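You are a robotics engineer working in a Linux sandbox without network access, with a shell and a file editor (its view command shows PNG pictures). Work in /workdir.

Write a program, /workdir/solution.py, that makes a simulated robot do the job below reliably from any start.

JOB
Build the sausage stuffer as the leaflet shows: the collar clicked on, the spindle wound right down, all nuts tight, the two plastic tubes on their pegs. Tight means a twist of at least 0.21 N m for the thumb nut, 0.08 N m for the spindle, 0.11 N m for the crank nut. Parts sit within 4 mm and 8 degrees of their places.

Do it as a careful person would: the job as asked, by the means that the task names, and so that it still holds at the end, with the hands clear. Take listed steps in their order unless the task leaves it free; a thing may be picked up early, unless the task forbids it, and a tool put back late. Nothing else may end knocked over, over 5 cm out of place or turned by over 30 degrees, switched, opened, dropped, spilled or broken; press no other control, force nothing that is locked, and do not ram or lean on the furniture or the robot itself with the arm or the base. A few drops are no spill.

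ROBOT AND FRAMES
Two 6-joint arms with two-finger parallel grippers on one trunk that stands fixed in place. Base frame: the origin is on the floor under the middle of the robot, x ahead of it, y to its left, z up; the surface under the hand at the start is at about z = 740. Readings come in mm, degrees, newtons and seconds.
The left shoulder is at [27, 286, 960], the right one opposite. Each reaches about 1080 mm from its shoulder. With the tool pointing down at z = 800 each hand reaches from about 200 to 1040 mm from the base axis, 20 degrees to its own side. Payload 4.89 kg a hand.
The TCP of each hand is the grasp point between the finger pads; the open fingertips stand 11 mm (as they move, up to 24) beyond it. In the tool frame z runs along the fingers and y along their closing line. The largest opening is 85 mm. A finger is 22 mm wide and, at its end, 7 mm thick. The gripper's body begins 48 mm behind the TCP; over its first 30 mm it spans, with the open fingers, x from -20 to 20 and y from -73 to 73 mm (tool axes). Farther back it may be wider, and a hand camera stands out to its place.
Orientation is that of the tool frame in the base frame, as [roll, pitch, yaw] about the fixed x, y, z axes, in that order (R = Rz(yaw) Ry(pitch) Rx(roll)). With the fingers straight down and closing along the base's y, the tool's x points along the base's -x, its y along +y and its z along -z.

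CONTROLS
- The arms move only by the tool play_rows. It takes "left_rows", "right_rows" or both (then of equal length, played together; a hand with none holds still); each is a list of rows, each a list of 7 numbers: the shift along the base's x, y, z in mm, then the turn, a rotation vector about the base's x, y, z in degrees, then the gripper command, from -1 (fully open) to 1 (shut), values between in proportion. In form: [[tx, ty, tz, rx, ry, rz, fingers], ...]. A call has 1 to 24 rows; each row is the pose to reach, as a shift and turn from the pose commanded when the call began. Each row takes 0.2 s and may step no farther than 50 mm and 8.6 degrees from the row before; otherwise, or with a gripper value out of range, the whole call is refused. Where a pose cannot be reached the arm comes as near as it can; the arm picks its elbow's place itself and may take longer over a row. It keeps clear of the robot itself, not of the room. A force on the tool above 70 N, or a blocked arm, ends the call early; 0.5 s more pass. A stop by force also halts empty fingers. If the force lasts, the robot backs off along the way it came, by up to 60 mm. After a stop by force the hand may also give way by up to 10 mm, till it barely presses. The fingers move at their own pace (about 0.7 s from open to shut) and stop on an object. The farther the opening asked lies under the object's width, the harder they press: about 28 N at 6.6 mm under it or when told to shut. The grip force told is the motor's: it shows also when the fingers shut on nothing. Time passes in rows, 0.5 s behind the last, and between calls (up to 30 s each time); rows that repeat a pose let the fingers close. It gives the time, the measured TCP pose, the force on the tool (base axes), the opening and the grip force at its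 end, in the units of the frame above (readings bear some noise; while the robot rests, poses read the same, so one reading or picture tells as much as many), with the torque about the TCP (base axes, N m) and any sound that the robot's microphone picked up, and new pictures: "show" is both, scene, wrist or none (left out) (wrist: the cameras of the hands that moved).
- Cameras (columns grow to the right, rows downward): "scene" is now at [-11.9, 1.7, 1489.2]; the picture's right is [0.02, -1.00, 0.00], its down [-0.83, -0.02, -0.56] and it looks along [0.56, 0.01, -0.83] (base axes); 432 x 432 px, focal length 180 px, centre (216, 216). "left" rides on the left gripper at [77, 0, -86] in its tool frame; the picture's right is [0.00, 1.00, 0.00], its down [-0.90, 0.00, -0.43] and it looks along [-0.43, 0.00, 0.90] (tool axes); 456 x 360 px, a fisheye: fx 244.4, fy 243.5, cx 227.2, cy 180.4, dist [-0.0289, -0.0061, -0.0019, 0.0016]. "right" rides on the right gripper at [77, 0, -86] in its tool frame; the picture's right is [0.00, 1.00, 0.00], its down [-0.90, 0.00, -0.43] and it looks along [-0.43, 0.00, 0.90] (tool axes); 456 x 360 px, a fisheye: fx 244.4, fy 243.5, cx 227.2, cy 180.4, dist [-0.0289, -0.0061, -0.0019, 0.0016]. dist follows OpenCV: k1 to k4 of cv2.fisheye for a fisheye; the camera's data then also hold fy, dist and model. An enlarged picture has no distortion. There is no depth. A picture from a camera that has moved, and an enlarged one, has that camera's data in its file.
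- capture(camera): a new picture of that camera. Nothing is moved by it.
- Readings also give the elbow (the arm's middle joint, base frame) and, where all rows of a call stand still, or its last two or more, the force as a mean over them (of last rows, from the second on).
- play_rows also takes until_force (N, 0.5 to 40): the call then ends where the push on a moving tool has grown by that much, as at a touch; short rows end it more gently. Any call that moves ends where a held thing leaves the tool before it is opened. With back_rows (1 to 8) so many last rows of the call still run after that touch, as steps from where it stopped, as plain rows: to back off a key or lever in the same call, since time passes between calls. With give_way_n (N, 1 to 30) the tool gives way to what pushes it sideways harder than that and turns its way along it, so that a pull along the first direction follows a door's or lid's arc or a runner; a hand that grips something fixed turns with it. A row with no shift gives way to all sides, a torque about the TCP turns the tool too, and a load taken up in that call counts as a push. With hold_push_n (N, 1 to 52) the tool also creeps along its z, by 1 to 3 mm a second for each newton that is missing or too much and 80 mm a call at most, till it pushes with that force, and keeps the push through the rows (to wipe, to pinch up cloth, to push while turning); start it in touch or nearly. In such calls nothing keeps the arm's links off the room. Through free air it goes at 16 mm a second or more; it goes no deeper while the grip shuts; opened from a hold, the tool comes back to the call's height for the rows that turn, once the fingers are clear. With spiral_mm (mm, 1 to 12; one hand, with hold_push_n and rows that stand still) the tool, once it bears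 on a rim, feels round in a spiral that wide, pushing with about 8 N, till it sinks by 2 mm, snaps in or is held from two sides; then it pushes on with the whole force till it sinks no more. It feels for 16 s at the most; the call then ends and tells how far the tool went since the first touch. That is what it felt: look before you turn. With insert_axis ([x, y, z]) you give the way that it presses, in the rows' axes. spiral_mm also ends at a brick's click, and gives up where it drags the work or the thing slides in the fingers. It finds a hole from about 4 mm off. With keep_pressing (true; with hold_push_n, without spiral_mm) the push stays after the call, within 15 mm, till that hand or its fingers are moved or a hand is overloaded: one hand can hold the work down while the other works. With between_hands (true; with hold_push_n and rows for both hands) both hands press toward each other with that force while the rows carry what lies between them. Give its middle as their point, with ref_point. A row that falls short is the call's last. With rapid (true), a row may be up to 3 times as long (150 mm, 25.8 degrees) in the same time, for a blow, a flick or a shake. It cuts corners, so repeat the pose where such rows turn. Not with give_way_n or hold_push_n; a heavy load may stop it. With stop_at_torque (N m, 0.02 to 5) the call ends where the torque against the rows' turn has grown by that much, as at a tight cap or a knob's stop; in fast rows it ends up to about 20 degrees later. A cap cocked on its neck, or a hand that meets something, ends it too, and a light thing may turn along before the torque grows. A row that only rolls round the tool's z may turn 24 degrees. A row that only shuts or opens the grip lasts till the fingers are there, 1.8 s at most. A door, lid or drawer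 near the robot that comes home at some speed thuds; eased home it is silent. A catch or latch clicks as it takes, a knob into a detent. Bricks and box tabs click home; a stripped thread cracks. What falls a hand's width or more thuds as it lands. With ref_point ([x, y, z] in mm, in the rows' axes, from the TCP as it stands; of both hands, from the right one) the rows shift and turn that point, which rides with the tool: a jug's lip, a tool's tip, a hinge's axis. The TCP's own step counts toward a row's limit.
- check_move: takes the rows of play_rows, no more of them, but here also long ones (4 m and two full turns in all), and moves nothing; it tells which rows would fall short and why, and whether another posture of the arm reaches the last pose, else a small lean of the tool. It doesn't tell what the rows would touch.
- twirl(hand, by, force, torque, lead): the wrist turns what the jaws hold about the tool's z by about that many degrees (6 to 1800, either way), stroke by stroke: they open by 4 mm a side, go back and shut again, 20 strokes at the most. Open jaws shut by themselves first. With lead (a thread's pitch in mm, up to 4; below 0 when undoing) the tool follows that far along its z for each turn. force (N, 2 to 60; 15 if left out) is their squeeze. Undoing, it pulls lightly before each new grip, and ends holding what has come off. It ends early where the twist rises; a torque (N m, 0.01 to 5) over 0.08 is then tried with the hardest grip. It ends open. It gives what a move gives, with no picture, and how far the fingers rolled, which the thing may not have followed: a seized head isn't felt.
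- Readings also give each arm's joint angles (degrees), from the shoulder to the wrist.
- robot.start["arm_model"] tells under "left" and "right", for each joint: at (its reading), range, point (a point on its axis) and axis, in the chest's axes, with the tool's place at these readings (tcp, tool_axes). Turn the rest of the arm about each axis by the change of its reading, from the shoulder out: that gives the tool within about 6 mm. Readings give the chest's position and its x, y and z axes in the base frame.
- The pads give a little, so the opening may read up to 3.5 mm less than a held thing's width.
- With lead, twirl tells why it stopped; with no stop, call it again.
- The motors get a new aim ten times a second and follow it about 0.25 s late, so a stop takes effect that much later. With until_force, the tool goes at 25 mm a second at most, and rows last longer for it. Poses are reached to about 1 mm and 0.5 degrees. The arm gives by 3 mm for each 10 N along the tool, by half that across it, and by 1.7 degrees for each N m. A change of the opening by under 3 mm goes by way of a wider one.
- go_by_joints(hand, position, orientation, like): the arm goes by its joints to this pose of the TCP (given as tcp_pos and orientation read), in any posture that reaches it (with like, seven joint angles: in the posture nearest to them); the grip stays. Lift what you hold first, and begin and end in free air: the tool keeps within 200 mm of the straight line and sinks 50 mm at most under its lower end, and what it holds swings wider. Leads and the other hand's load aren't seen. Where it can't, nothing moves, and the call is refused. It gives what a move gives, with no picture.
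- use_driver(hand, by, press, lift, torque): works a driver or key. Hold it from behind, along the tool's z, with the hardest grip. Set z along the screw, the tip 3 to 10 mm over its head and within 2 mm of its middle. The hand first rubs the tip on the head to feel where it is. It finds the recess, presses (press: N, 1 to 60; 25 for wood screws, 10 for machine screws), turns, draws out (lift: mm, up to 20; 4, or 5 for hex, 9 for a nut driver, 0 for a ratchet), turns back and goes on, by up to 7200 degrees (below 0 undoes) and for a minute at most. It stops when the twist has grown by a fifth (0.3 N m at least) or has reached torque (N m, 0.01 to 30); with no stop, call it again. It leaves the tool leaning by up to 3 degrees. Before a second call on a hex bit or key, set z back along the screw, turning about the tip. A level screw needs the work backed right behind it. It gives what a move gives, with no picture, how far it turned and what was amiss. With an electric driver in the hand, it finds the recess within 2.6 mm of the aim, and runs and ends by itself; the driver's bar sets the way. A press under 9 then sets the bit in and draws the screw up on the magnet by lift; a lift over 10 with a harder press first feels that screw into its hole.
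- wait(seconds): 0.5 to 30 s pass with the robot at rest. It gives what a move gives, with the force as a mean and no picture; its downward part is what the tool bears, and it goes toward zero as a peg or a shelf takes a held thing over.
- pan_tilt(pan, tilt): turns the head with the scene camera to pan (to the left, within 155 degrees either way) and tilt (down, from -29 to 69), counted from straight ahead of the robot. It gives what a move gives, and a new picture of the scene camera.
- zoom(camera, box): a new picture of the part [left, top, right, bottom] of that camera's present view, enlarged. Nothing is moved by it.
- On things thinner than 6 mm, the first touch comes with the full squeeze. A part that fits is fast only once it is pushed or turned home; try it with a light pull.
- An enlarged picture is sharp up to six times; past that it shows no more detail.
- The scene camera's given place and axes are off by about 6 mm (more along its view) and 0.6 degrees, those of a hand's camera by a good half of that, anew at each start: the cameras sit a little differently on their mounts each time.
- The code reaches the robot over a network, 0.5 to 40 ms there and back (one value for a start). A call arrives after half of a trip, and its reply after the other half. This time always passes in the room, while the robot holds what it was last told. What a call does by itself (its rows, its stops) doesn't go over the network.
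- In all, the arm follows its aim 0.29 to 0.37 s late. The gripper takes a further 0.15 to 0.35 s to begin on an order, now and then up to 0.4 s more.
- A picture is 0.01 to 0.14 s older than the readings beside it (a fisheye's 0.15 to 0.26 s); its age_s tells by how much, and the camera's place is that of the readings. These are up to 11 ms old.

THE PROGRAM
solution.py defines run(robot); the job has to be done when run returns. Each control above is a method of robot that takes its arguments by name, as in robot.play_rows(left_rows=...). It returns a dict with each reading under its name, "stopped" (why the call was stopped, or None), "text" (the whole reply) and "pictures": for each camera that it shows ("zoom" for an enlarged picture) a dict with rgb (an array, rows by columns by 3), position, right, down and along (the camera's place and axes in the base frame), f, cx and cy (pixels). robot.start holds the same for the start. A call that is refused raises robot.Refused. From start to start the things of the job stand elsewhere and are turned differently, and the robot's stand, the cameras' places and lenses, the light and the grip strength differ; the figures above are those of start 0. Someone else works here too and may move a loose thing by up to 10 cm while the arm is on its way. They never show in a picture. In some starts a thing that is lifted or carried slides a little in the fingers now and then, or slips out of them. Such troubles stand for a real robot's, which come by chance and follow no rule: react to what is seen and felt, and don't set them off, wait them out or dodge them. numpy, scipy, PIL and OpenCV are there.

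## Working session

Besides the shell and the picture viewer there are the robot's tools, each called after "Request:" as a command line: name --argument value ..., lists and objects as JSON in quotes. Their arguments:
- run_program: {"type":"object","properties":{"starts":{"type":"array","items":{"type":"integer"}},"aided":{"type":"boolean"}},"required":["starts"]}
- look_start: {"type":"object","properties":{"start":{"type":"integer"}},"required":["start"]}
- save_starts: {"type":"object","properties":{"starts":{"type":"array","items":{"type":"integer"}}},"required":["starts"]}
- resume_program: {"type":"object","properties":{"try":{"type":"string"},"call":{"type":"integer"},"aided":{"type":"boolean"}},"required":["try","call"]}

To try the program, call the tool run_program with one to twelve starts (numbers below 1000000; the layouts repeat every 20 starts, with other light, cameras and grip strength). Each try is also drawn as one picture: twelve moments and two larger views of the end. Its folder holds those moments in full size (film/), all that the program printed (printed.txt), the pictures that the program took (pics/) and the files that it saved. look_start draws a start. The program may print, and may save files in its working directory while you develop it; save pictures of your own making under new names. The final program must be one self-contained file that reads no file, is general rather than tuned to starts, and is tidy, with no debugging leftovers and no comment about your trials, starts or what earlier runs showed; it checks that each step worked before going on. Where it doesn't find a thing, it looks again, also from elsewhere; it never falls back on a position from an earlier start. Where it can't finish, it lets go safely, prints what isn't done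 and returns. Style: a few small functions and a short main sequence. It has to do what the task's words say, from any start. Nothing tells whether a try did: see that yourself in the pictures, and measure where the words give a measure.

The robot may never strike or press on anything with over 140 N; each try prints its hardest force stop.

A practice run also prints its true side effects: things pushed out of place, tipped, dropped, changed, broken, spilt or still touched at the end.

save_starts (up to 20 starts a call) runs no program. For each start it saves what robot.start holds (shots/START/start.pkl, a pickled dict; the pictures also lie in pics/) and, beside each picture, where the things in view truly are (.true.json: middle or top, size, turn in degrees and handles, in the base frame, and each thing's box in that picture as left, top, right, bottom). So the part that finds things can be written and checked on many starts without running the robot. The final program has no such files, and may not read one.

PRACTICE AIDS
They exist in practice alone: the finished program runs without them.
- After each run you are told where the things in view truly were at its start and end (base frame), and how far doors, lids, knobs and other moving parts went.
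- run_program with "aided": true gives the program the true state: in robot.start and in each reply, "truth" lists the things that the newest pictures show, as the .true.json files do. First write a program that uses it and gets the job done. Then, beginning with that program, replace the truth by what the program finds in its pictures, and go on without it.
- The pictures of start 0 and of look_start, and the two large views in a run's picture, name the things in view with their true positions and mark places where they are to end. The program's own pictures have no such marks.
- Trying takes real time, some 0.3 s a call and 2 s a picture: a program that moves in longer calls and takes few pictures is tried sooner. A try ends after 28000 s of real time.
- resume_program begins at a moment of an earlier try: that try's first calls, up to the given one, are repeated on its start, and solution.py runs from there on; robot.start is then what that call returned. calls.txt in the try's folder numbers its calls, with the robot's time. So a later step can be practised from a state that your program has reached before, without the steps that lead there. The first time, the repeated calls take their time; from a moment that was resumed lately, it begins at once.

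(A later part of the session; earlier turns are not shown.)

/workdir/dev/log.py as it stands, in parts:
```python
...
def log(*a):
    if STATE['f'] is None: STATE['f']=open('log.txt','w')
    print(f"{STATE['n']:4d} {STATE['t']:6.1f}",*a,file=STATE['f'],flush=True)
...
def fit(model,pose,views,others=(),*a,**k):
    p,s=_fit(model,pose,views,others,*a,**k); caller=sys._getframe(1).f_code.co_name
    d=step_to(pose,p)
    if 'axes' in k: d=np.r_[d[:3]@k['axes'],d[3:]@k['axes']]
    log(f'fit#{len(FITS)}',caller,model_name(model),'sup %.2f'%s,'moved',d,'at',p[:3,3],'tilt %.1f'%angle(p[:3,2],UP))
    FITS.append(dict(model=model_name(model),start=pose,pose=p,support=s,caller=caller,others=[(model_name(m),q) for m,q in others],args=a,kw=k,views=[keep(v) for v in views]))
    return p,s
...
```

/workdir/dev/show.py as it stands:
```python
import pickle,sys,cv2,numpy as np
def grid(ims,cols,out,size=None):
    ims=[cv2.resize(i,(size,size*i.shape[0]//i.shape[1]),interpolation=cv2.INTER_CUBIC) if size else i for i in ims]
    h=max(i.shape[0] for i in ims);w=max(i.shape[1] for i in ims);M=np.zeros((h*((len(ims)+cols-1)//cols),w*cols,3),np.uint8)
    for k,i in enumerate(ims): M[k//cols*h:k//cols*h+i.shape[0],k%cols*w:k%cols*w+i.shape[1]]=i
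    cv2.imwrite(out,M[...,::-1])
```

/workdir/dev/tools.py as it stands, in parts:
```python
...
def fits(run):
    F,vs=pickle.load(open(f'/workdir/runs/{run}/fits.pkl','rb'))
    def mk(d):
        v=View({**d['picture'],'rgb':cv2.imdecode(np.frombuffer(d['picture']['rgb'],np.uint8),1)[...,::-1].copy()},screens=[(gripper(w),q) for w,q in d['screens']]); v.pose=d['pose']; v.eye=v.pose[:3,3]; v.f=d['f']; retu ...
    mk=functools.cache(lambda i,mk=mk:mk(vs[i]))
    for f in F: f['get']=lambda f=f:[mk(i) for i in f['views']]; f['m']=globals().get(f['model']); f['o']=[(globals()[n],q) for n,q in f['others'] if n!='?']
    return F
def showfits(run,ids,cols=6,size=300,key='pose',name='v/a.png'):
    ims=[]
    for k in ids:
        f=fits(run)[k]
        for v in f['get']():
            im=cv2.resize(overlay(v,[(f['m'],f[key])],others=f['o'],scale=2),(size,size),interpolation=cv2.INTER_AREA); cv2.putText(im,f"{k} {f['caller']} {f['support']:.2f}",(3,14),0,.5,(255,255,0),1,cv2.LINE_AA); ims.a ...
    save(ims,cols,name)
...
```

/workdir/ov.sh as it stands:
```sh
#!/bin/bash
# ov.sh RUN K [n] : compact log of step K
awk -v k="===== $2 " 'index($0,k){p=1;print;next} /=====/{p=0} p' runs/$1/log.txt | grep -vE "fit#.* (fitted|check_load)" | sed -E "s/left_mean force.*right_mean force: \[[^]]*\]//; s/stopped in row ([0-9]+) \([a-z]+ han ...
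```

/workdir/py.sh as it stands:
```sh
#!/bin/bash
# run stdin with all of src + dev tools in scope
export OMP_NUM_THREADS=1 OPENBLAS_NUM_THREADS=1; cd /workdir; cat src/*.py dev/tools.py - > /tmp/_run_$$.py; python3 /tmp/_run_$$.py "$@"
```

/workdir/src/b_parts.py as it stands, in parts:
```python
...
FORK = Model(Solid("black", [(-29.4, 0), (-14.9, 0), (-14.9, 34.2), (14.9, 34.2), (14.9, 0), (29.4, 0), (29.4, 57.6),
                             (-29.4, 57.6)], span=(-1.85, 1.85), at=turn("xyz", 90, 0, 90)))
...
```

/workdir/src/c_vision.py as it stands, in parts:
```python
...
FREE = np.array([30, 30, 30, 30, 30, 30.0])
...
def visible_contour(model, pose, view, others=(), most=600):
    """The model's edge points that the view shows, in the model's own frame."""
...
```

Request:
run_program --starts '[301,303,305,306,307,311,312,315,318,319]'

```text
start 301: the program ran to its end; ended at 2010 s after 790 calls; force stops 0; side effects: none; picture: runs/027_start301/film.png
truly, at the start (base frame, mm): stuffer base middle [664.0, -137.0, 825.0], turned -87.0 degrees; stuffer barrel middle [722.0, 65.0, 790.0], turned -87.0 degrees; steel tube middle [535.0, 26.0, 766.0], turned -87.0 degrees; locking fork middle [644.0, 51.0, 777.0], turned -87.0 degrees; piston middle [728.0, 216.0, 794.0], turned -87.0 degrees; piston seal middle [512.0, 227.0, 760.0], turned 85.0 degrees; seal plate middle [624.0, 210.0, 765.0], turned -87.0 degrees; stuffer bridge middle [685.0, -370.0, 765.0], turned -90.0 degrees; spacer middle [760.0, -300.0, 810.0], turned -90.0 degrees; washer middle [615.0, -300.0, 757.0], turned -90.0 degrees; white tube middle [761.0, -410.0, 790.0], turned 40.0 degrees; spacer middle [760.0, -355.0, 810.0], turned -90.0 degrees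; washer middle [615.0, -355.0, 757.0], turned -90.0 degrees; black tube middle [729.0, -495.0, 790.0], turned -14.0 degrees; crank middle [837.0, -530.0, 763.0], turned 100.0 degrees; stem collar middle [476.0, 86.0, 755.0], turned -15.0 degrees
truly, at the end (base frame, mm): stuffer base middle [664.0, -137.0, 825.0], turned -87.0 degrees; stuffer barrel middle [652.0, -138.0, 798.0], turned -87.0 degrees; steel tube middle [571.0, -142.0, 773.0], turned -87.0 degrees; locking fork middle [607.0, -141.0, 785.0], turned -87.0 degrees; piston middle [666.0, -137.0, 806.0], turned -142.0 degrees; piston seal middle [666.0, -137.0, 772.0], turned 93.0 degrees; seal plate middle [666.0, -137.0, 786.0], turned -173.0 degrees; stuffer bridge middle [664.0, -137.0, 890.0], turned 93.0 degrees; spacer middle [660.0, -63.0, 818.0], turned -20.0 degrees; washer middle [660.0, -63.0, 894.0], turned -85.0 degrees; white tube middle [592.0, -68.0, 798.0], turned 56.0 degrees; spacer middle [667.0, -211.0, 818.0], turned -64.0 degrees; washer middle [667.0, -211.0, 894.0], turned -77.0 degrees; black tube middle [599.0, -214.0, 798.0], turned 103.0 degrees; crank middle [662.0, -164.0, 951.0], turned -93.0 degrees; stem collar middle [666.0, -137.0, 802.0], turned 4.0 degrees
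Trouble with the thumb nut: it has slipped out of the fingers.
Trouble with the spindle: it has slipped out of the fingers.
Trouble with the black tube: it has slipped out of the fingers.
t 2010 cpu 179 rss 316

start 303: the program ran to its end; ended at 1875 s after 752 calls; force stops 0; side effects: none; picture: runs/027_start303/film.png
truly, at the start (base frame, mm): stuffer base middle [680.0, -180.0, 825.0], turned -90.0 degrees; stuffer barrel middle [716.0, 19.0, 790.0], turned -95.0 degrees; steel tube middle [524.0, 4.0, 766.0], turned -95.0 degrees; locking fork middle [636.0, 15.0, 777.0], turned -95.0 degrees; piston middle [741.0, 167.0, 794.0], turned -95.0 degrees; piston seal middle [511.0, -161.0, 744.0], turned -107.0 degrees; seal plate middle [637.0, 175.0, 765.0], turned -95.0 degrees; stuffer bridge middle [685.0, -420.0, 765.0], turned -90.0 degrees; spacer middle [760.0, -350.0, 810.0], turned -90.0 degrees; washer middle [615.0, -350.0, 757.0], turned -90.0 degrees; white tube middle [792.0, -490.0, 790.0], turned -94.0 degrees; spacer middle [760.0, -405.0, 810.0], turned -90.0 degrees; washer middle [615.0, -405.0, 757.0], turned -90.0 degrees; black tube middle [702.0, -672.0, 782.0], turned 54.0 degrees; crank middle [538.0, -356.0, 771.0], turned -84.0 degrees; stem collar middle [583.0, 61.0, 755.0], turned 88.0 degrees
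truly, at the end (base frame, mm): stuffer base middle [680.0, -180.0, 825.0], turned -90.0 degrees; stuffer barrel middle [667.0, -179.0, 798.0], turned -91.0 degrees; steel tube middle [584.0, -177.0, 772.0], turned -92.0 degrees; locking fork middle [535.0, -173.0, 742.0], turned -45.0 degrees; piston middle [681.0, -178.0, 806.0], turned -123.0 degrees; piston seal middle [681.0, -178.0, 772.0], turned 178.0 degrees; seal plate middle [681.0, -178.0, 786.0], turned 168.0 degrees; stuffer bridge middle [680.0, -179.0, 890.0], turned 90.0 degrees; spacer middle [680.0, -106.0, 818.0], turned -65.0 degrees; washer middle [680.0, -105.0, 894.0], turned -88.0 degrees; white tube middle [612.0, -107.0, 798.0], turned -32.0 degrees; spacer middle [681.0, -254.0, 818.0], turned -42.0 degrees; washer middle [681.0, -254.0, 894.0], turned -104.0 degrees; black tube middle [611.0, -252.0, 798.0], turned -34.0 degrees; crank middle [683.0, -206.0, 951.0], turned -84.0 degrees; stem collar middle [681.0, -178.0, 802.0], turned 84.0 degrees
Trouble with the bridge: it has slipped out of the fingers.
Trouble with the black tube: it has slipped out of the fingers.
t 1875 cpu 195 rss 315

start 305: the program ran to its end; ended at 1904 s after 822 calls; force stops 0; side effects: none; picture: runs/027_start305/film.png
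truly, at the start (base frame, mm): stuffer base middle [592.0, -25.0, 825.0], turned -90.0 degrees; stuffer barrel middle [686.0, 171.0, 790.0], turned -89.0 degrees; steel tube middle [497.0, 139.0, 766.0], turned -89.0 degrees; locking fork middle [608.0, 160.0, 777.0], turned -89.0 degrees; piston middle [698.0, 321.0, 794.0], turned -89.0 degrees; piston seal middle [441.0, 308.0, 758.0], turned 60.0 degrees; seal plate middle [566.0, 357.0, 764.0], turned -169.0 degrees; stuffer bridge middle [591.0, -298.0, 765.0], turned 45.0 degrees; spacer middle [710.0, -200.0, 810.0], turned -90.0 degrees; washer middle [565.0, -200.0, 757.0], turned -90.0 degrees; white tube middle [710.0, -340.0, 790.0], turned -90.0 degrees; spacer middle [710.0, -255.0, 810.0], turned -90.0 degrees; washer middle [565.0, -255.0, 757.0], turned -90.0 degrees; black tube middle [602.0, -506.0, 782.0], turned -1.0 degrees; crank middle [763.0, -435.0, 763.0], turned 88.0 degrees; stem collar middle [401.0, 210.0, 747.0], turned -162.0 degrees
truly, at the end (base frame, mm): stuffer base middle [592.0, -25.0, 825.0], turned -90.0 degrees; stuffer barrel middle [579.0, -25.0, 798.0], turned -88.0 degrees; steel tube middle [499.0, -27.0, 773.0], turned -88.0 degrees; locking fork middle [535.0, -26.0, 785.0], turned -90.0 degrees; piston middle [593.0, -24.0, 806.0], turned -136.0 degrees; piston seal middle [592.0, -24.0, 772.0], turned -50.0 degrees; seal plate middle [593.0, -24.0, 786.0], turned 84.0 degrees; stuffer bridge middle [592.0, -25.0, 890.0], turned 90.0 degrees; spacer middle [592.0, 49.0, 818.0], turned -158.0 degrees; washer middle [593.0, 49.0, 894.0], turned -84.0 degrees; white tube middle [525.0, 48.0, 798.0], turned -133.0 degrees; spacer middle [592.0, -99.0, 818.0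], turned -22.0 degrees; washer middle [593.0, -99.0, 894.0], turned -132.0 degrees; black tube middle [525.0, -99.0, 798.0], turned -61.0 degrees; crank middle [602.0, -51.0, 951.0], turned -71.0 degrees; stem collar middle [593.0, -24.0, 802.0], turned 128.0 degrees
Trouble with the piston: it has been moved.
Trouble with the thumb nut: it has slipped out of the fingers.
t 1904 cpu 206 rss 328

start 306: the program ran to its end; ended at 1892 s after 793 calls; force stops 0; side effects: none; picture: runs/027_start306/film.png
truly, at the start (base frame, mm): stuffer base middle [506.0, -63.0, 825.0], turned -89.0 degrees; stuffer barrel middle [580.0, 121.0, 790.0], turned -89.0 degrees; steel tube middle [391.0, 89.0, 766.0], turned -89.0 degrees; locking fork middle [501.0, 110.0, 777.0], turned -89.0 degrees; piston middle [592.0, 271.0, 794.0], turned -89.0 degrees; piston seal middle [329.0, 324.0, 753.0], turned 90.0 degrees; seal plate middle [474.0, 363.0, 754.0], turned 102.0 degrees; stuffer bridge middle [535.0, -320.0, 765.0], turned -90.0 degrees; spacer middle [610.0, -250.0, 810.0], turned -90.0 degrees; washer middle [465.0, -250.0, 757.0], turned -90.0 degrees; white tube middle [564.0, -459.0, 790.0], turned 128.0 degrees; spacer middle [610.0, -305.0, 810.0], turned -90.0 degrees; washer middle [465.0, -305.0, 757.0], turned -90.0 degrees; black tube middle [633.0, -475.0, 790.0], turned -10.0 degrees; crank middle [445.0, -431.0, 779.0], turned 69.0 degrees; stem collar middle [323.0, 218.0, 755.0], turned -97.0 degrees
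truly, at the end (base frame, mm): stuffer base middle [506.0, -63.0, 825.0], turned -89.0 degrees; stuffer barrel middle [494.0, -63.0, 798.0], turned -89.0 degrees; steel tube middle [412.0, -64.0, 773.0], turned -90.0 degrees; locking fork middle [449.0, -64.0, 785.0], turned -89.0 degrees; piston middle [506.0, -62.0, 806.0], turned -10.0 degrees; piston seal middle [506.0, -62.0, 772.0], turned -75.0 degrees; seal plate middle [505.0, -63.0, 786.0], turned -19.0 degrees; stuffer bridge middle [506.0, -63.0, 890.0], turned 91.0 degrees; spacer middle [505.0, 11.0, 818.0], turned -112.0 degrees; washer middle [505.0, 11.0, 894.0], turned -88.0 degrees; white tube middle [438.0, 9.0, 798.0], turned -162.0 degrees; spacer middle [508.0, -137.0, 818.0], turned -112.0 degrees; washer middle [507.0, -136.0, 894.0], turned -80.0 degrees; black tube middle [440.0, -137.0, 798.0], turned -25.0 degrees; crank middle [511.0, -90.0, 951.0], turned -80.0 degrees; stem collar middle [506.0, -62.0, 802.0], turned 166.0 degrees
Trouble with the piston: it has slipped out of the fingers.
Trouble with the thumb nut: it has slipped out of the fingers.
t 1892 cpu 191 rss 312

start 307: the program ran to its end; ended at 1757 s after 714 calls; force stops 0; side effects: none; picture: runs/027_start307/film.png
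truly, at the start (base frame, mm): stuffer base middle [580.0, 20.0, 825.0], turned -90.0 degrees; stuffer barrel middle [634.0, 220.0, 790.0], turned -90.0 degrees; steel tube middle [444.0, 190.0, 766.0], turned -90.0 degrees; locking fork middle [555.0, 210.0, 777.0], turned -90.0 degrees; piston middle [647.0, 370.0, 794.0], turned -90.0 degrees; piston seal middle [397.0, 429.0, 753.0], turned -137.0 degrees; seal plate middle [543.0, 370.0, 765.0], turned -90.0 degrees; stuffer bridge middle [655.0, -416.0, 749.0], turned -178.0 degrees; spacer middle [660.0, -150.0, 810.0], turned -90.0 degrees; washer middle [515.0, -150.0, 757.0], turned -90.0 degrees; white tube middle [602.0, -288.0, 790.0], turned 140.0 degrees; spacer middle [660.0, -205.0, 810.0], turned -90.0 degrees; washer middle [515.0, -205.0, 757.0], turned -90.0 degrees; black tube middle [690.0, -350.0, 790.0], turned 73.0 degrees; crank middle [755.0, -305.0, 763.0], turned 83.0 degrees; stem collar middle [364.0, 291.0, 751.0], turned -129.0 degrees
truly, at the end (base frame, mm): stuffer base middle [580.0, 20.0, 825.0], turned -90.0 degrees; stuffer barrel middle [568.0, 20.0, 798.0], turned -89.0 degrees; steel tube middle [486.0, 19.0, 773.0], turned -89.0 degrees; locking fork middle [522.0, 20.0, 785.0], turned -90.0 degrees; piston middle [581.0, 20.0, 806.0], turned -164.0 degrees; piston seal middle [580.0, 20.0, 772.0], turned 161.0 degrees; seal plate middle [581.0, 20.0, 786.0], turned 144.0 degrees; stuffer bridge middle [580.0, 20.0, 890.0], turned -90.0 degrees; spacer middle [580.0, 94.0, 818.0], turned -90.0 degrees; washer middle [580.0, 94.0, 894.0], turned -85.0 degrees; white tube middle [512.0, 94.0, 798.0], turned 136.0 degrees; spacer middle [580.0, -54.0, 818.0], turned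 -90.0 degrees; washer middle [580.0, -54.0, 894.0], turned -90.0 degrees; black tube middle [513.0, -52.0, 798.0], turned 25.0 degrees; crank middle [595.0, -3.0, 951.0], turned -58.0 degrees; stem collar middle [581.0, 20.0, 802.0], turned -73.0 degrees
t 1757 cpu 179 rss 265

start 311: the program ran to its end; ended at 1934 s after 764 calls; force stops 0; side effects: none; picture: runs/027_start311/film.png
truly, at the start (base frame, mm): stuffer base middle [640.0, -184.0, 825.0], turned -83.0 degrees; stuffer barrel middle [724.0, 18.0, 790.0], turned -93.0 degrees; steel tube middle [533.0, -3.0, 766.0], turned -93.0 degrees; locking fork middle [645.0, 12.0, 777.0], turned -93.0 degrees; piston middle [745.0, 167.0, 794.0], turned -93.0 degrees; piston seal middle [477.0, 166.0, 754.0], turned 103.0 degrees; seal plate middle [615.0, 268.0, 754.0], turned -96.0 degrees; stuffer bridge middle [711.0, -443.0, 764.0], turned -89.0 degrees; spacer middle [760.0, -350.0, 810.0], turned -90.0 degrees; washer middle [615.0, -350.0, 757.0], turned -90.0 degrees; white tube middle [760.0, -490.0, 790.0], turned -90.0 degrees; spacer middle [760.0, -405.0, 810.0], turned -90.0 degrees; washer middle [615.0, -405.0, 757.0], turned -90.0 degrees; black tube middle [861.0, -600.0, 751.0], turned 104.0 degrees; crank middle [524.0, -488.0, 771.0], turned 97.0 degrees; stem collar middle [576.0, 69.0, 755.0], turned 141.0 degrees
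truly, at the end (base frame, mm): stuffer base middle [640.0, -184.0, 825.0], turned -83.0 degrees; stuffer barrel middle [628.0, -186.0, 798.0], turned -83.0 degrees; steel tube middle [547.0, -197.0, 773.0], turned -82.0 degrees; locking fork middle [583.0, -191.0, 785.0], turned -83.0 degrees; piston middle [641.0, -184.0, 806.0], turned 170.0 degrees; piston seal middle [640.0, -184.0, 772.0], turned -4.0 degrees; seal plate middle [641.0, -184.0, 786.0], turned 73.0 degrees; stuffer bridge middle [640.0, -184.0, 890.0], turned 97.0 degrees; spacer middle [630.0, -111.0, 818.0], turned -15.0 degrees; washer middle [630.0, -110.0, 894.0], turned -89.0 degrees; white tube middle [564.0, -120.0, 798.0], turned -83.0 degrees; spacer middle [649.0, -258.0, 818.0], turned -59.0 degrees; washer middle [649.0, -258.0, 894.0], turned -88.0 degrees; black tube middle [582.0, -265.0, 798.0], turned -123.0 degrees; crank middle [637.0, -212.0, 951.0], turned -97.0 degrees; stem collar middle [641.0, -184.0, 802.0], turned 171.0 degrees
Trouble with the crank: it has swung in the fingers.
t 1934 cpu 207 rss 266

start 312: the program ran to its end; ended at 1872 s after 730 calls; force stops 0; side effects: none; picture: runs/027_start312/film.png
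truly, at the start (base frame, mm): stuffer base middle [483.0, -76.0, 825.0], turned 84.0 degrees; stuffer barrel middle [621.0, 115.0, 790.0], turned -93.0 degrees; steel tube middle [430.0, 94.0, 766.0], turned -93.0 degrees; locking fork middle [542.0, 109.0, 777.0], turned -93.0 degrees; piston middle [641.0, 265.0, 794.0], turned -93.0 degrees; piston seal middle [372.0, 285.0, 755.0], turned -66.0 degrees; seal plate middle [527.0, 281.0, 765.0], turned -58.0 degrees; stuffer bridge middle [597.0, -294.0, 765.0], turned 93.0 degrees; spacer middle [660.0, -250.0, 810.0], turned -90.0 degrees; washer middle [515.0, -250.0, 757.0], turned -90.0 degrees; white tube middle [767.0, -387.0, 752.0], turned 98.0 degrees; spacer middle [660.0, -305.0, 810.0], turned -90.0 degrees; washer middle [515.0, -305.0, 757.0], turned -90.0 degrees; black tube middle [629.0, -465.0, 790.0], turned 10.0 degrees; crank middle [729.0, -515.0, 763.0], turned -55.0 degrees; stem collar middle [401.0, 196.0, 755.0], turned -82.0 degrees
truly, at the end (base frame, mm): stuffer base middle [483.0, -76.0, 825.0], turned 84.0 degrees; stuffer barrel middle [497.0, -78.0, 798.0], turned 84.0 degrees; steel tube middle [576.0, -88.0, 773.0], turned 84.0 degrees; locking fork middle [541.0, -82.0, 785.0], turned -96.0 degrees; piston middle [484.0, -77.0, 806.0], turned -153.0 degrees; piston seal middle [484.0, -77.0, 772.0], turned -141.0 degrees; seal plate middle [485.0, -77.0, 786.0], turned 179.0 degrees; stuffer bridge middle [483.0, -76.0, 890.0], turned -96.0 degrees; spacer middle [475.0, -150.0, 818.0], turned -114.0 degrees; washer middle [475.0, -150.0, 894.0], turned -59.0 degrees; white tube middle [544.0, -156.0, 798.0], turned 139.0 degrees; spacer middle [491.0, -3.0, 818.0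], turned -23.0 degrees; washer middle [491.0, -2.0, 894.0], turned -72.0 degrees; black tube middle [559.0, -11.0, 798.0], turned -64.0 degrees; crank middle [491.0, -50.0, 951.0], turned 74.0 degrees; stem collar middle [484.0, -77.0, 802.0], turned -66.0 degrees
t 1872 cpu 198 rss 263

start 315: the program ran to its end; ended at 1785 s after 699 calls; force stops 0; side effects: none; picture: runs/027_start315/film.png
truly, at the start (base frame, mm): stuffer base middle [568.0, -139.0, 825.0], turned -91.0 degrees; stuffer barrel middle [634.0, 70.0, 790.0], turned -90.0 degrees; steel tube middle [444.0, 40.0, 766.0], turned -90.0 degrees; locking fork middle [555.0, 60.0, 777.0], turned -90.0 degrees; piston middle [647.0, 220.0, 794.0], turned -90.0 degrees; piston seal middle [379.0, 202.0, 754.0], turned -120.0 degrees; seal plate middle [463.0, 317.0, 753.0], turned 96.0 degrees; stuffer bridge middle [516.0, -584.0, 749.0], turned 7.0 degrees; spacer middle [660.0, -300.0, 810.0], turned -90.0 degrees; washer middle [515.0, -300.0, 757.0], turned -90.0 degrees; white tube middle [668.0, -413.0, 790.0], turned -155.0 degrees; spacer middle [660.0, -355.0, 810.0], turned -90.0 degrees; washer middle [515.0, -355.0, 757.0], turned -90.0 degrees; black tube middle [660.0, -510.0, 790.0], turned -90.0 degrees; crank middle [392.0, -309.0, 771.0], turned 179.0 degrees; stem collar middle [426.0, 91.0, 755.0], turned 116.0 degrees
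truly, at the end (base frame, mm): stuffer base middle [568.0, -140.0, 825.0], turned -91.0 degrees; stuffer barrel middle [556.0, -139.0, 798.0], turned -90.0 degrees; steel tube middle [474.0, -138.0, 773.0], turned -90.0 degrees; locking fork middle [510.0, -138.0, 785.0], turned -91.0 degrees; piston middle [570.0, -140.0, 806.0], turned -113.0 degrees; piston seal middle [569.0, -140.0, 772.0], turned 161.0 degrees; seal plate middle [570.0, -139.0, 786.0], turned -97.0 degrees; stuffer bridge middle [568.0, -140.0, 890.0], turned 89.0 degrees; spacer middle [570.0, -65.0, 818.0], turned -44.0 degrees; washer middle [570.0, -65.0, 894.0], turned -71.0 degrees; white tube middle [503.0, -65.0, 798.0], turned -170.0 degrees; spacer middle [568.0, -214.0, 818.0], turned 7.0 degrees; washer middle [566.0, -214.0, 894.0], turned -113.0 degrees; black tube middle [499.0, -211.0, 798.0], turned -138.0 degrees; crank middle [574.0, -167.0, 951.0], turned -80.0 degrees; stem collar middle [570.0, -140.0, 802.0], turned 123.0 degrees
t 1784 cpu 192 rss 262

start 318: the program ran to its end; ended at 1947 s after 794 calls; force stops 0; side effects: none; picture: runs/027_start318/film.png
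truly, at the start (base frame, mm): stuffer base middle [670.0, -137.0, 825.0], turned -89.0 degrees; stuffer barrel middle [718.0, 67.0, 790.0], turned -91.0 degrees; steel tube middle [528.0, 40.0, 766.0], turned -91.0 degrees; locking fork middle [639.0, 58.0, 777.0], turned -91.0 degrees; piston middle [734.0, 216.0, 794.0], turned -91.0 degrees; piston seal middle [491.0, 244.0, 756.0], turned 16.0 degrees; seal plate middle [628.0, 296.0, 755.0], turned -12.0 degrees; stuffer bridge middle [676.0, -369.0, 765.0], turned -89.0 degrees; spacer middle [749.0, -298.0, 810.0], turned -89.0 degrees; washer middle [604.0, -301.0, 757.0], turned -89.0 degrees; white tube middle [753.0, -403.0, 790.0], turned -164.0 degrees; spacer middle [750.0, -353.0, 810.0], turned -89.0 degrees; washer middle [605.0, -356.0, 757.0], turned -89.0 degrees; black tube middle [762.0, -609.0, 751.0], turned 22.0 degrees; crank middle [601.0, -399.0, 760.0], turned -20.0 degrees; stem collar middle [510.0, 145.0, 755.0], turned 63.0 degrees
truly, at the end (base frame, mm): stuffer base middle [670.0, -137.0, 825.0], turned -89.0 degrees; stuffer barrel middle [657.0, -138.0, 798.0], turned -87.0 degrees; steel tube middle [576.0, -141.0, 773.0], turned -87.0 degrees; locking fork middle [612.0, -139.0, 785.0], turned -89.0 degrees; piston middle [670.0, -139.0, 806.0], turned -149.0 degrees; piston seal middle [671.0, -138.0, 772.0], turned -9.0 degrees; seal plate middle [671.0, -139.0, 786.0], turned -127.0 degrees; stuffer bridge middle [670.0, -137.0, 890.0], turned 91.0 degrees; spacer middle [669.0, -64.0, 818.0], turned -89.0 degrees; washer middle [670.0, -64.0, 894.0], turned -126.0 degrees; white tube middle [601.0, -65.0, 798.0], turned -132.0 degrees; spacer middle [670.0, -211.0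, 818.0], turned -43.0 degrees; washer middle [671.0, -211.0, 894.0], turned -90.0 degrees; black tube middle [603.0, -212.0, 798.0], turned 161.0 degrees; crank middle [677.0, -164.0, 951.0], turned -76.0 degrees; stem collar middle [670.0, -139.0, 802.0], turned 69.0 degrees
Trouble with the seal plate: it has slipped out of the fingers.
Trouble with the spindle: it has slipped out of the fingers.
t 1947 cpu 237 rss 312

start 319: the program ran to its end; ended at 1795 s after 713 calls; force stops 0; side effects: none; picture: runs/027_start319/film.png
truly, at the start (base frame, mm): stuffer base middle [463.0, -79.0, 825.0], turned -90.0 degrees; stuffer barrel middle [534.0, 120.0, 790.0], turned -90.0 degrees; steel tube middle [344.0, 90.0, 766.0], turned -90.0 degrees; locking fork middle [455.0, 110.0, 777.0], turned -90.0 degrees; piston middle [547.0, 270.0, 794.0], turned -90.0 degrees; piston seal middle [294.0, -8.0, 744.0], turned -65.0 degrees; seal plate middle [302.0, 189.0, 757.0], turned -77.0 degrees; stuffer bridge middle [528.0, -549.0, 749.0], turned -22.0 degrees; spacer middle [560.0, -250.0, 810.0], turned -90.0 degrees; washer middle [415.0, -250.0, 757.0], turned -90.0 degrees; white tube middle [560.0, -390.0, 790.0], turned -90.0 degrees; spacer middle [560.0, -305.0, 810.0], turned -90.0 degrees; washer middle [415.0, -305.0, 757.0], turned -90.0 degrees; black tube middle [560.0, -460.0, 790.0], turned -90.0 degrees; crank middle [621.0, -352.0, 763.0], turned -107.0 degrees; stem collar middle [463.0, 202.0, 755.0], turned 22.0 degrees
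truly, at the end (base frame, mm): stuffer base middle [463.0, -79.0, 825.0], turned -90.0 degrees; stuffer barrel middle [451.0, -79.0, 798.0], turned -91.0 degrees; steel tube middle [370.0, -79.0, 773.0], turned -91.0 degrees; locking fork middle [405.0, -78.0, 785.0], turned -90.0 degrees; piston middle [464.0, -78.0, 806.0], turned 143.0 degrees; piston seal middle [464.0, -78.0, 772.0], turned -1.0 degrees; seal plate middle [464.0, -77.0, 786.0], turned -168.0 degrees; stuffer bridge middle [463.0, -79.0, 890.0], turned 90.0 degrees; spacer middle [463.0, -6.0, 818.0], turned -55.0 degrees; washer middle [464.0, -5.0, 894.0], turned -92.0 degrees; white tube middle [396.0, -6.0, 798.0], turned -78.0 degrees; spacer middle [462.0, -153.0, 818.0], turned -106.0 degrees; washer middle [463.0, -153.0, 894.0], turned -103.0 degrees; black tube middle [394.0, -152.0, 798.0], turned -59.0 degrees; crank middle [457.0, -106.0, 951.0], turned -104.0 degrees; stem collar middle [464.0, -78.0, 802.0], turned 35.0 degrees
Trouble with the seal plate: there is no room to grip it.
t 1795 cpu 203 rss 271
```

```bash
cd /workdir; grep -E "^ *[0-9]+ +[0-9.]+ (done|FAILED|TROUBLE|NOT|SEARCH|FORCED)" runs/027_start303/log.txt | cut -c1-110; W=190 ./ov.sh 027_start303 2 1,50
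```

```text
  92  194.2 done barrel [ 0.9 -0.1  1.5] tilt 0.1 84s cpu 9
 122  245.2 done steel tube [ 2.5 -0.5  2.2] tilt 2.8 51s cpu 4
 151  306.2 done fork [0.3 0.8 1.3] tilt 0.2 61s cpu 4
 182  360.7 done piston [0.7 0.6 1.8] tilt 0.1 54s cpu 5
 209  406.3 done seal [-0.2  1.4  2. ] tilt 1.0 46s cpu 4
 239  462.9 done seal plate [ 0.5 -1.   3.1] tilt 1.6 57s cpu 10
 269  513.6 done collar [-0.8  0.2  1.7] tilt 0.4 51s cpu 5
 303  571.7 done spacer [ 0.5 -0.6 -0.4] tilt 0.1 58s cpu 4
 335  642.9 done spacer [ 0.8 -0.5 -0.4] tilt 0.1 71s cpu 3
 347  661.4 TROUBLE hover it has slipped out of the fingers
 358  674.6 SEARCH bridge [ 685.2 -419.4  749.4] 130 -> [ 686.5 -419.2  765. ] tilt 2
 391  726.8 done bridge [ 0.4  0.7 -0.3] tilt 0.1 84s cpu 9
 420  769.6 done washer [0.3 0.4 0.4] tilt 0.6 43s cpu 4
 449  812.0 done washer [ 0.5 -0.7  0.7] tilt 0.2 42s cpu 4
 497 1030.0 done thumb nut [-0.4 -0.2  0.6] tilt 1.8 218s cpu 5
 544 1247.5 done thumb nut [-0.  -0.1  0.4] tilt 2.2 218s cpu 5
 591 1423.4 done spindle [-0.2 -0.7  0.1] tilt 0.3 176s cpu 6
 622 1472.3 done crank [-0.8 -0.5  2.9] tilt 9.8 49s cpu 5
 663 1697.9 done crank nut [-0.4  0.4  1.2] tilt 1.2 226s cpu 5
 692 1767.0 done white tube [-0.4 -1.   0.8] tilt 0.1 69s cpu 12
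 706 1792.5 TROUBLE hover it has slipped out of the fingers
 717 1806.4 SEARCH black tube [ 645.5 -315.6  749.4] 130 -> [ 719.9 -371.4  759.1] tilt 99
 750 1870.1 done black tube [-0.5  0.4  0.6] tilt 0.1 103s cpu 18
 122 245.2 ===== 2 fork
 122 245.2 > locate fork
 124 250.2 16r [72.3 219.9 0.2 -0.2 -0.1 -76.5] l -> [633.3 40.4 934. ] F [0.4 -0.7 0.6] w 39.7 0.1 
 127 254.9 19r [-22.3 -29.2 -0.4 -0.1 0.1 90. ] l -> [611. 11. 933.6] F [-0.1 -0.4 0.9] w 39.7 0.1 
 128 254.9 fit#56 measure FORK sup 0.78 moved [-1. 0.3 1.2 -0. 0.2 0. ] at [636.1 14.8 749.6] tilt 0.1
 128 254.9 > take fork
 128 254.9 > approach fork
 130 258.5 9r [24.9 3.9 -84.4 -1. 21.9 -14. ] l -> [635.9 15.2 849.5] F [0.5 -0.7 0.3] w 72.6 0.1 
 130 258.5 grip cost 2.0 lean 0 open 73 back 35 room 12 left
 131 258.5 fit#57 take FORK sup 0.80 moved [0.1 -0. -0. 0. 0. -0. ] at [636.2 14.7 749.6] tilt 0.1
 131 258.5 fit#58 take FORK sup 0.68 moved [0.1 -0. 0. -0. -0.1 -0. ] at [636.1 14.7 749.7] tilt 0.2
 132 261.4 10r [0.1 -0.3 -35.2 0. 0.2 -0.1] l uf -> [635.8 13.9 814. ] F [0.5 -0.4 0.2] w 72.6 0.0 
 133 262.9 2r [0. 0. 0. 0. 0. 0.] l -> [635.8 13.9 814.3] F [0.4 0.7 0.9] w 58.8 36.1 
 133 262.9 > put
 133 262.9 > hover
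 134 264.5 4r [0. 0. 30. 0. 0. 0.] l -> [634.9 14.3 843.9] F [0.4 -0.1 -0.1] w 58.8 35.0 
 136 267.9 13r [-12.5 -194.3 34.1 -0. -0.1 4.3] l -> [623.4 -178.9 879.4] F [-0.6 -0.1 0.2] w 58.8 35.2 
 136 267.9 > check_host
 137 267.9 fit#59 check_host BASE sup 0.64 moved [0.5 -0.3 -0. 0. -0. -0.1] at [680.6 -180.3 739.4] tilt 0.0
 139 270.7 7r [-2.3 -0.9 -31.9 0. 0.5 0.4] l uf -> [620.7 -180.1 846.4] F [-0.7 0.4 -0.8] w 58.8 35.7 
 139 270.7 place [622.5 -180. 755.4] final lean 0 misfit 0.4 0.2
 139 270.7 > feed
 140 272.6 6r [0. 0. -7.9 0. 0. 0. ] l uf -> [621.5 -181.2 838.6] F [2.1 0.4 0.3] w 58.8 35.7 
 141 273.9 3r [0. 0. -11.2 0. 0. 0. ] l uf -> [621.4 -180.8 832.1] F [0.8 -0.7 0. ] w 58.8 35.6 STOP touch
 142 291.8 2r [0. 0. 0. 0. 0. 0.] l {'hold_push_n': 9, 'insert_axis': [-0.0, -0.0, -1.0], 'spiral_mm': 4} -> [619.8 -178.6 820.5] F [0.2 -0.2 7.5] w 58.8 35.3 the left tool went since the fi
 142 291.8 fed to -1.9
 143 293.7 6r [0. 0. 0. 0. 0. 0.] l {'hold_push_n': 10, 'insert_axis': [-0.0, -0.0, -1.0]} -> [619.7 -178.5 820.5] F [0.2 -1.9 11.5] w 58.8 35.8 
 144 295.6 2r [0. 0. 0. 0. 0. 0.] l -> [619.7 -178.5 820.6] F [-0.4 0.9 0.2] w 65.8 0.1 
 145 296.9 3r [-0.7 0.5 35. 0. 0. 0. ] l -> [619.4 -177.2 850. ] F [0.6 0.7 0.8] w 65.8 0.0 
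 145 296.9 > locate fork
 147 301.5 19r [5.1 23.2 90.6 -16.9 -16.2 -86.7] l -> [623.8 -153.9 941.5] F [0. 0. -0.6] w 65.8 0.0 
 150 306.2 19r [-27.3 -24.1 -0.9 0.1 0.2 89.9] l -> [596.7 -178.1 939.6] F [0. 0.8 -0.1] w 65.8 0.0 
 151 306.2 fit#68 measure FORK sup 0.71 moved [0.3 0.8 1.3 0.1 -0.1 -0.6] at [622.7 -179.2 756.6] tilt 0.2
 151 306.2 fit#69 measure FORK sup 0.71 moved [0.3 0.8 -2.7 0.1 -0.1 -0.6] at [622.7 -179.2 756.6] tilt 0.2
 151 306.2 fit#70 measure FORK sup 0.55 moved [0.1 0.8 -1.9 0.2 0.1 -0.7] at [622.6 -179.2 761.5] tilt 0.2
 151 306.2 fit#71 measure FORK sup 0.71 moved [0.3 0.8 1.3 0.1 -0.1 -0.6] at [622.7 -179.2 756.6] tilt 0.2
 151 306.2 done fork [0.3 0.8 1.3] tilt 0.2 61s cpu 4
```

View /workdir/runs/027_start303/film.png

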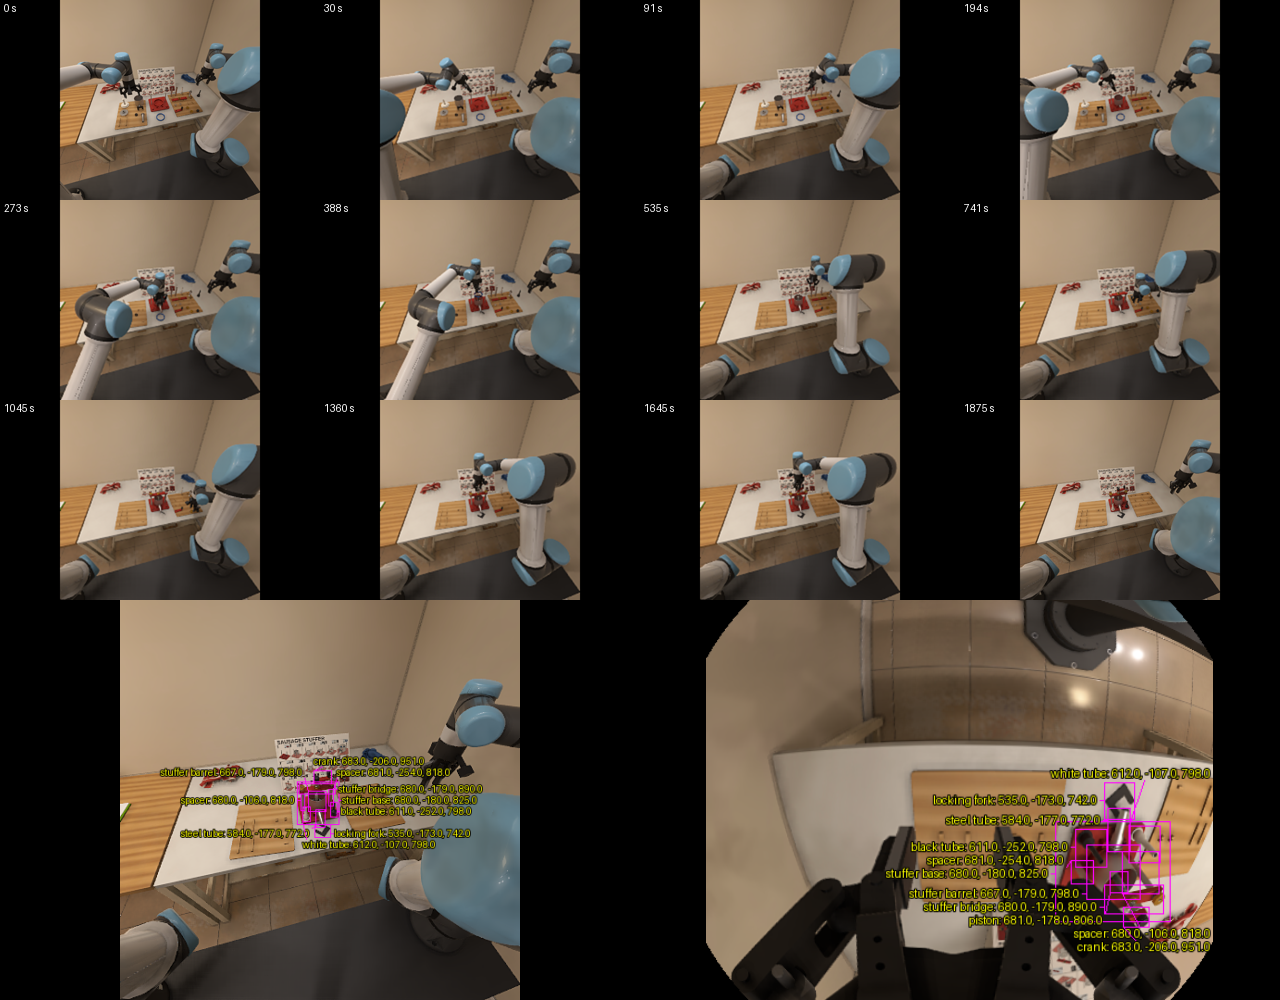

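```bash
cd /workdir; grep -n "heard" runs/027_start303/log.txt | sed -E 's/left_mean force.*right_mean force: \[[^]]*\]//' | cut -c1-260; sed -n 80,130p dev/tools.py; ls runs/027_start303/film
```

```text
442: 260  500.1     2r [0. 0. 0. 0. 0. 0.] l {'hold_push_n': 9, 'insert_axis': [-0.0, -0.0, -1.0], 'spiral_mm': 4} -> [ 682.  -179.7  822.8] F [-0.1  1.1  1.2] w 25.6 43.6 STOP stopped in row 2 (left hand): it sank and bears again, or is held from two sides; t
1177: 706 1792.5     22r [-89.3 419.1  39.2   0.2  -0.4  30.9] r  -> [ 645.9 -315.6 1013. ] F [ 1.2 -1.7 -0.7] w 0.0 31.6 STOP stopped in row 17 (right hand): the held thing left the tool; the commanded pose is now the measured one heard: thud stopped in row 1
@functools.cache
def SET(): return pickle.load(open('/workdir/dev/set.pkl','rb'))
def sviews(i,n,kind='survey'): d=SET()[i][n]; return [hview(p,d['error']) for p in d[kind]]
def save(ims,cols,name='v/a.png',size=None):
    size=size or ims[0].shape[1::-1]
    ims=[cv2.resize(i,size,interpolation=cv2.INTER_AREA) for i in ims]
    while len(ims)%cols: ims.append(0*ims[0])
    cv2.imwrite(name,np.vstack([np.hstack(ims[i:i+cols]) for i in range(0,len(ims),cols)])[...,::-1])
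def white_of(i,n): return np.percentile(np.vstack([p['rgb'][::4,::4].reshape(-1,3) for p in SET()[i][n]['cal']]),80,axis=0)
def spins(rest,step=15,span=360): return [turn('z',a)@rest for a in range(0,span,step)]
@functools.cache
def fits(run):
    F,vs=pickle.load(open(f'/workdir/runs/{run}/fits.pkl','rb'))
    def mk(d):
        v=View({**d['picture'],'rgb':cv2.imdecode(np.frombuffer(d['picture']['rgb'],np.uint8),1)[...,::-1].copy()},screens=[(gripper(w),q) for w,q in d['screens']]); v.pose=d['pose']; v.eye=v.pose[:3,3]; v.f=d['f']; return v
    mk=functools.cache(lambda i,mk=mk:mk(vs[i]))
    for f in F: f['get']=lambda f=f:[mk(i) for i in f['views']]; f['m']=globals().get(f['model']); f['o']=[(globals()[n],q) for n,q in f['others'] if n!='?']
    return F
def showfits(run,ids,cols=6,size=300,key='pose',name='v/a.png'):
    ims=[]
    for k in ids:
        f=fits(run)[k]
        for v in f['get']():
            im=cv2.resize(overlay(v,[(f['m'],f[key])],others=f['o'],scale=2),(size,size),interpolation=cv2.INTER_AREA); cv2.putText(im,f"{k} {f['caller']} {f['support']:.2f}",(3,14),0,.5,(255,255,0),1,cv2.LINE_AA); ims.append(im)
    save(ims,cols,name)
FOUND_ORDER={'left':[None,None,0,3,4,5,1,2,6],'right':[None,None,9,15,7,8,18,12,13,16,10,11,17,14]}
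class FakeRobot:
    Refused=KeyError
    def __init__(s,st): s.start=st
@functools.cache
def FOUND(): return {**pickle.load(open('/workdir/dev/found0.pkl','rb')),**pickle.load(open('/workdir/dev/found10.pkl','rb'))}
def layout(i):
    d=SET()[i]; b=Bench(FakeRobot(d['start'])); b.unsure=[]
    b.base.pose=d['left']['base']; b.table=b.base.pose[2,3]
    for n,s in (('left',1),('right',-1)):
        L=FOUND()[i,n]; dz=shift(z=b.table-d[n]['base'][2,3]); b.leaflet.pose=dz@L[0]; b.boards[s].pose=dz@L[1]
        for k,p in zip(FOUND_ORDER[n][2:],L[2:]): b.parts[k].pose=dz@p@(shift(z=-4.7) if k in (12,13) else np.eye(4))
    return b
def snap(run,k):
    s=pickle.load(open(f'/workdir/runs/{run}/snaps.pkl','rb'))[k]; st=s['start']
    st={**st,'pictures':{n:{**p,'rgb':np.zeros((360,456,3),np.uint8)} for n,p in st['pictures'].items()}}
    b=Bench(FakeRobot(st)); s=s['state']; b.table=s['table']; b.unsure=[]
    for t,p in zip((b.base,b.leaflet,b.boards[1],b.boards[-1]),s['poses']): t.pose=p
    for t,(p,d) in zip(b.parts,s['parts']): t.pose,t.placed=p,d
    for k,(e,w) in s['hands'].items(): b.hands[k].error,b.hands[k].white=e,w
    return b
00_0s.png
01_30s.png
02_91s.png
03_194s.png
04_273s.png
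05_388s.png
06_535s.png
07_741s.png
08_1045s.png
09_1360s.png
10_1645s.png
11_1875s.png
```

```bash
cd /workdir; ./py.sh <<'EOF'
import re
run='027_start303'
F=fits(run); T={}
for l in open(f'runs/{run}/log.txt'):
    m=re.match(r' *(\d+) +(\S+) fit#(\d+)',l)
    if m: T[int(m[3])]=(int(m[1]),float(m[2]))
fork=F[68]['pose']; seen=set()
for k,f in enumerate(F):
    if k<68: continue
    for i,v in zip(f['views'],f['get']()):
        if i in seen: continue
        seen.add(i)
        o=[s for s in f['o'] if s[0] is not FORK]
        n=len(visible_contour(FORK,fork,v,o)[0])
        if n>30 and T[k][1]<1000:
            p,s=fit(FORK,fork,[v],o,FREE/30,(1.5,0.8))
            print(k,T[k],f['caller'],f['model'],n,'%.2f'%s)
EOF
```

```text
68 (151, 306.2) measure FORK 179 0.84
68 (151, 306.2) measure FORK 167 0.85
75 (166, 333.3) check_host BARREL 165 0.67
76 (167, 333.3) fitted PISTON 161 0.55
84 (182, 360.7) measure PISTON 179 0.69
84 (182, 360.7) measure PISTON 139 0.79
91 (197, 388.1) check_host BARREL 162 0.18
92 (198, 388.1) fitted SEAL 109 0.20
100 (209, 406.3) measure SEAL 115 0.33
100 (209, 406.3) measure SEAL 42 0.43
108 (224, 434.6) check_host PISTON 175 0.31
109 (225, 434.6) fitted PLATE 89 0.30
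201 (239, 462.9) measure PLATE 97 0.33
201 (239, 462.9) measure PLATE 56 0.36
210 (254, 488.3) check_host PISTON 175 0.29
227 (287, 544.5) check_host BASE 199 0.32
228 (288, 544.5) fitted SPACER 186 0.31
236 (303, 571.7) measure SPACER 85 0.22
236 (303, 571.7) measure SPACER 89 0.31
243 (318, 593.3) check_host BASE 209 0.30
244 (319, 593.3) fitted SPACER 209 0.32
252 (335, 642.9) measure SPACER 54 0.33
252 (335, 642.9) measure SPACER 174 0.31
260 (358, 674.6) find BRIDGE 35 0.35
265 (374, 703.9) check_host BASE 176 0.25
266 (375, 703.9) fitted BRIDGE 163 0.26
274 (391, 726.8) measure BRIDGE 194 0.25
274 (391, 726.8) measure BRIDGE 171 0.19
282 (406, 750.9) check_host BASE 197 0.22
299 (435, 792.9) check_host BASE 204 0.24
317 (464, 837.2) check_host BASE 197 0.29
```

```bash
cd /workdir; W=190 ./ov.sh 027_start303 4 1,30; ./py.sh <<'EOF'
showfits('027_start303',[84,88,90,91,100],4,450)
EOF
```

```text
 182 360.7 ===== 4 seal
 182 360.7 > bed_down seal
 182 360.7 > locate seal
 184 366.4 19r [-195. 29.3 -80.6 -13.5 -9.1 96.4] l -> [485.1 -155.7 900.9] F [-0.8 -0.6 -1.1] w 40.0 0.1 
 187 371.1 19r [30.7 20.8 1.3 0.3 0.2 -89.9] l -> [516.6 -135.6 902.6] F [-0.7 0.5 -0.1] w 40.0 0.0 
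 188 371.1 fit#88 measure SEAL sup 0.92 moved [-0.5 -0.6 -0.8 -1.1 -0.1 0.1] at [510.9 -161.4 740.7] tilt 0.2
 188 371.1 > take seal
 188 371.1 > approach seal
 190 377.1 19r [-5.3 11.6 -99.6 18.6 16.5 95.4] l -> [511. -123.1 803.8] F [0.1 -0.6 -0.6] w 22.5 0.0 
 190 377.1 grip cost 2.0 lean 0 open 22 back 35 room 12 left
 191 377.1 fit#89 take SEAL sup 0.87 moved [0.2 0.1 -0.1 0. -0. -0. ] at [511.1 -161.3 740.7] tilt 0.2
 191 377.1 fit#90 take SEAL sup 0.78 moved [0. 0.1 0.1 0.1 0. -0.2] at [510.9 -161.3 740.8] tilt 0.3
 192 379.8 9r [0.3 -0.8 -35.6 0.2 0.1 -0.1] l uf -> [510.9 -125.3 767.8] F [0.5 0.5 0.1] w 22.5 0.1 
 193 381.4 2r [0. 0. 0. 0. 0. 0.] l -> [510.9 -125.3 767.8] F [-0.7 0.5 -0.4] w 8.6 44.4 
 193 381.4 > put
 193 381.4 > hover
 194 383.0 4r [0. 0. 30. 0. 0. 0.] l -> [511. -124.9 798.2] F [0.6 -0.6 -1. ] w 8.6 44.1 
 196 388.1 20r [205.7 -44.1 108.5 -0.4 -0.1 -73.1] l -> [717. -169.1 906.3] F [0.3 -0.1 -0.3] w 8.6 44.1 
 196 388.1 > check_host
 197 388.1 fit#91 check_host BARREL sup 0.74 moved [-1.7 -0.1 -0. -0. -0. -0. ] at [679.3 -180.3 756.8] tilt 0.1
 199 391.0 7r [-0.8 -0.7 -31.9 0.4 -0.4 -0.1] l uf -> [715.7 -170.6 875.1] F [0.2 -0.3 -1.3] w 8.6 44.0 
 200 391.9 1r [0.4 1. -0.7 0. 0. 0. ] l uf -> [716.2 -169.4 874.8] F [-1. 0.2 0.5] w 8.6 44.4 
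 200 391.9 place [680.9 -180.1 766.8] final lean 0 misfit 0.2 0.5
 200 391.9 > feed
 201 393.4 4r [0. 0. -5.4 0. 0. 0. ] l uf -> [716.3 -168.6 869.3] F [0.9 0.8 0.7] w 8.6 44.2 
 201 393.4 fed to 74.9
 202 394.8 2r [0. 0. 0. 0. 0. 0.] l -> [716.4 -168.5 868.6] F [0.3 -0.4 -0.4] w 15.7 0.5 
 203 396.1 3r [-0.2 -0.3 35. 0. 0. 0. ] l -> [716.4 -169. 903.7] F [0.3 1.2 -0.1] w 15.7 0.1 
 203 396.1 > bed_down seal
 205 401.0 18r [-23.8 -6.5 25.4 -4.9 -7.8 89.2] l -> [692.6 -176. 929.5] F [1.2 -1. 0. ] w 41.0 0.0 
```

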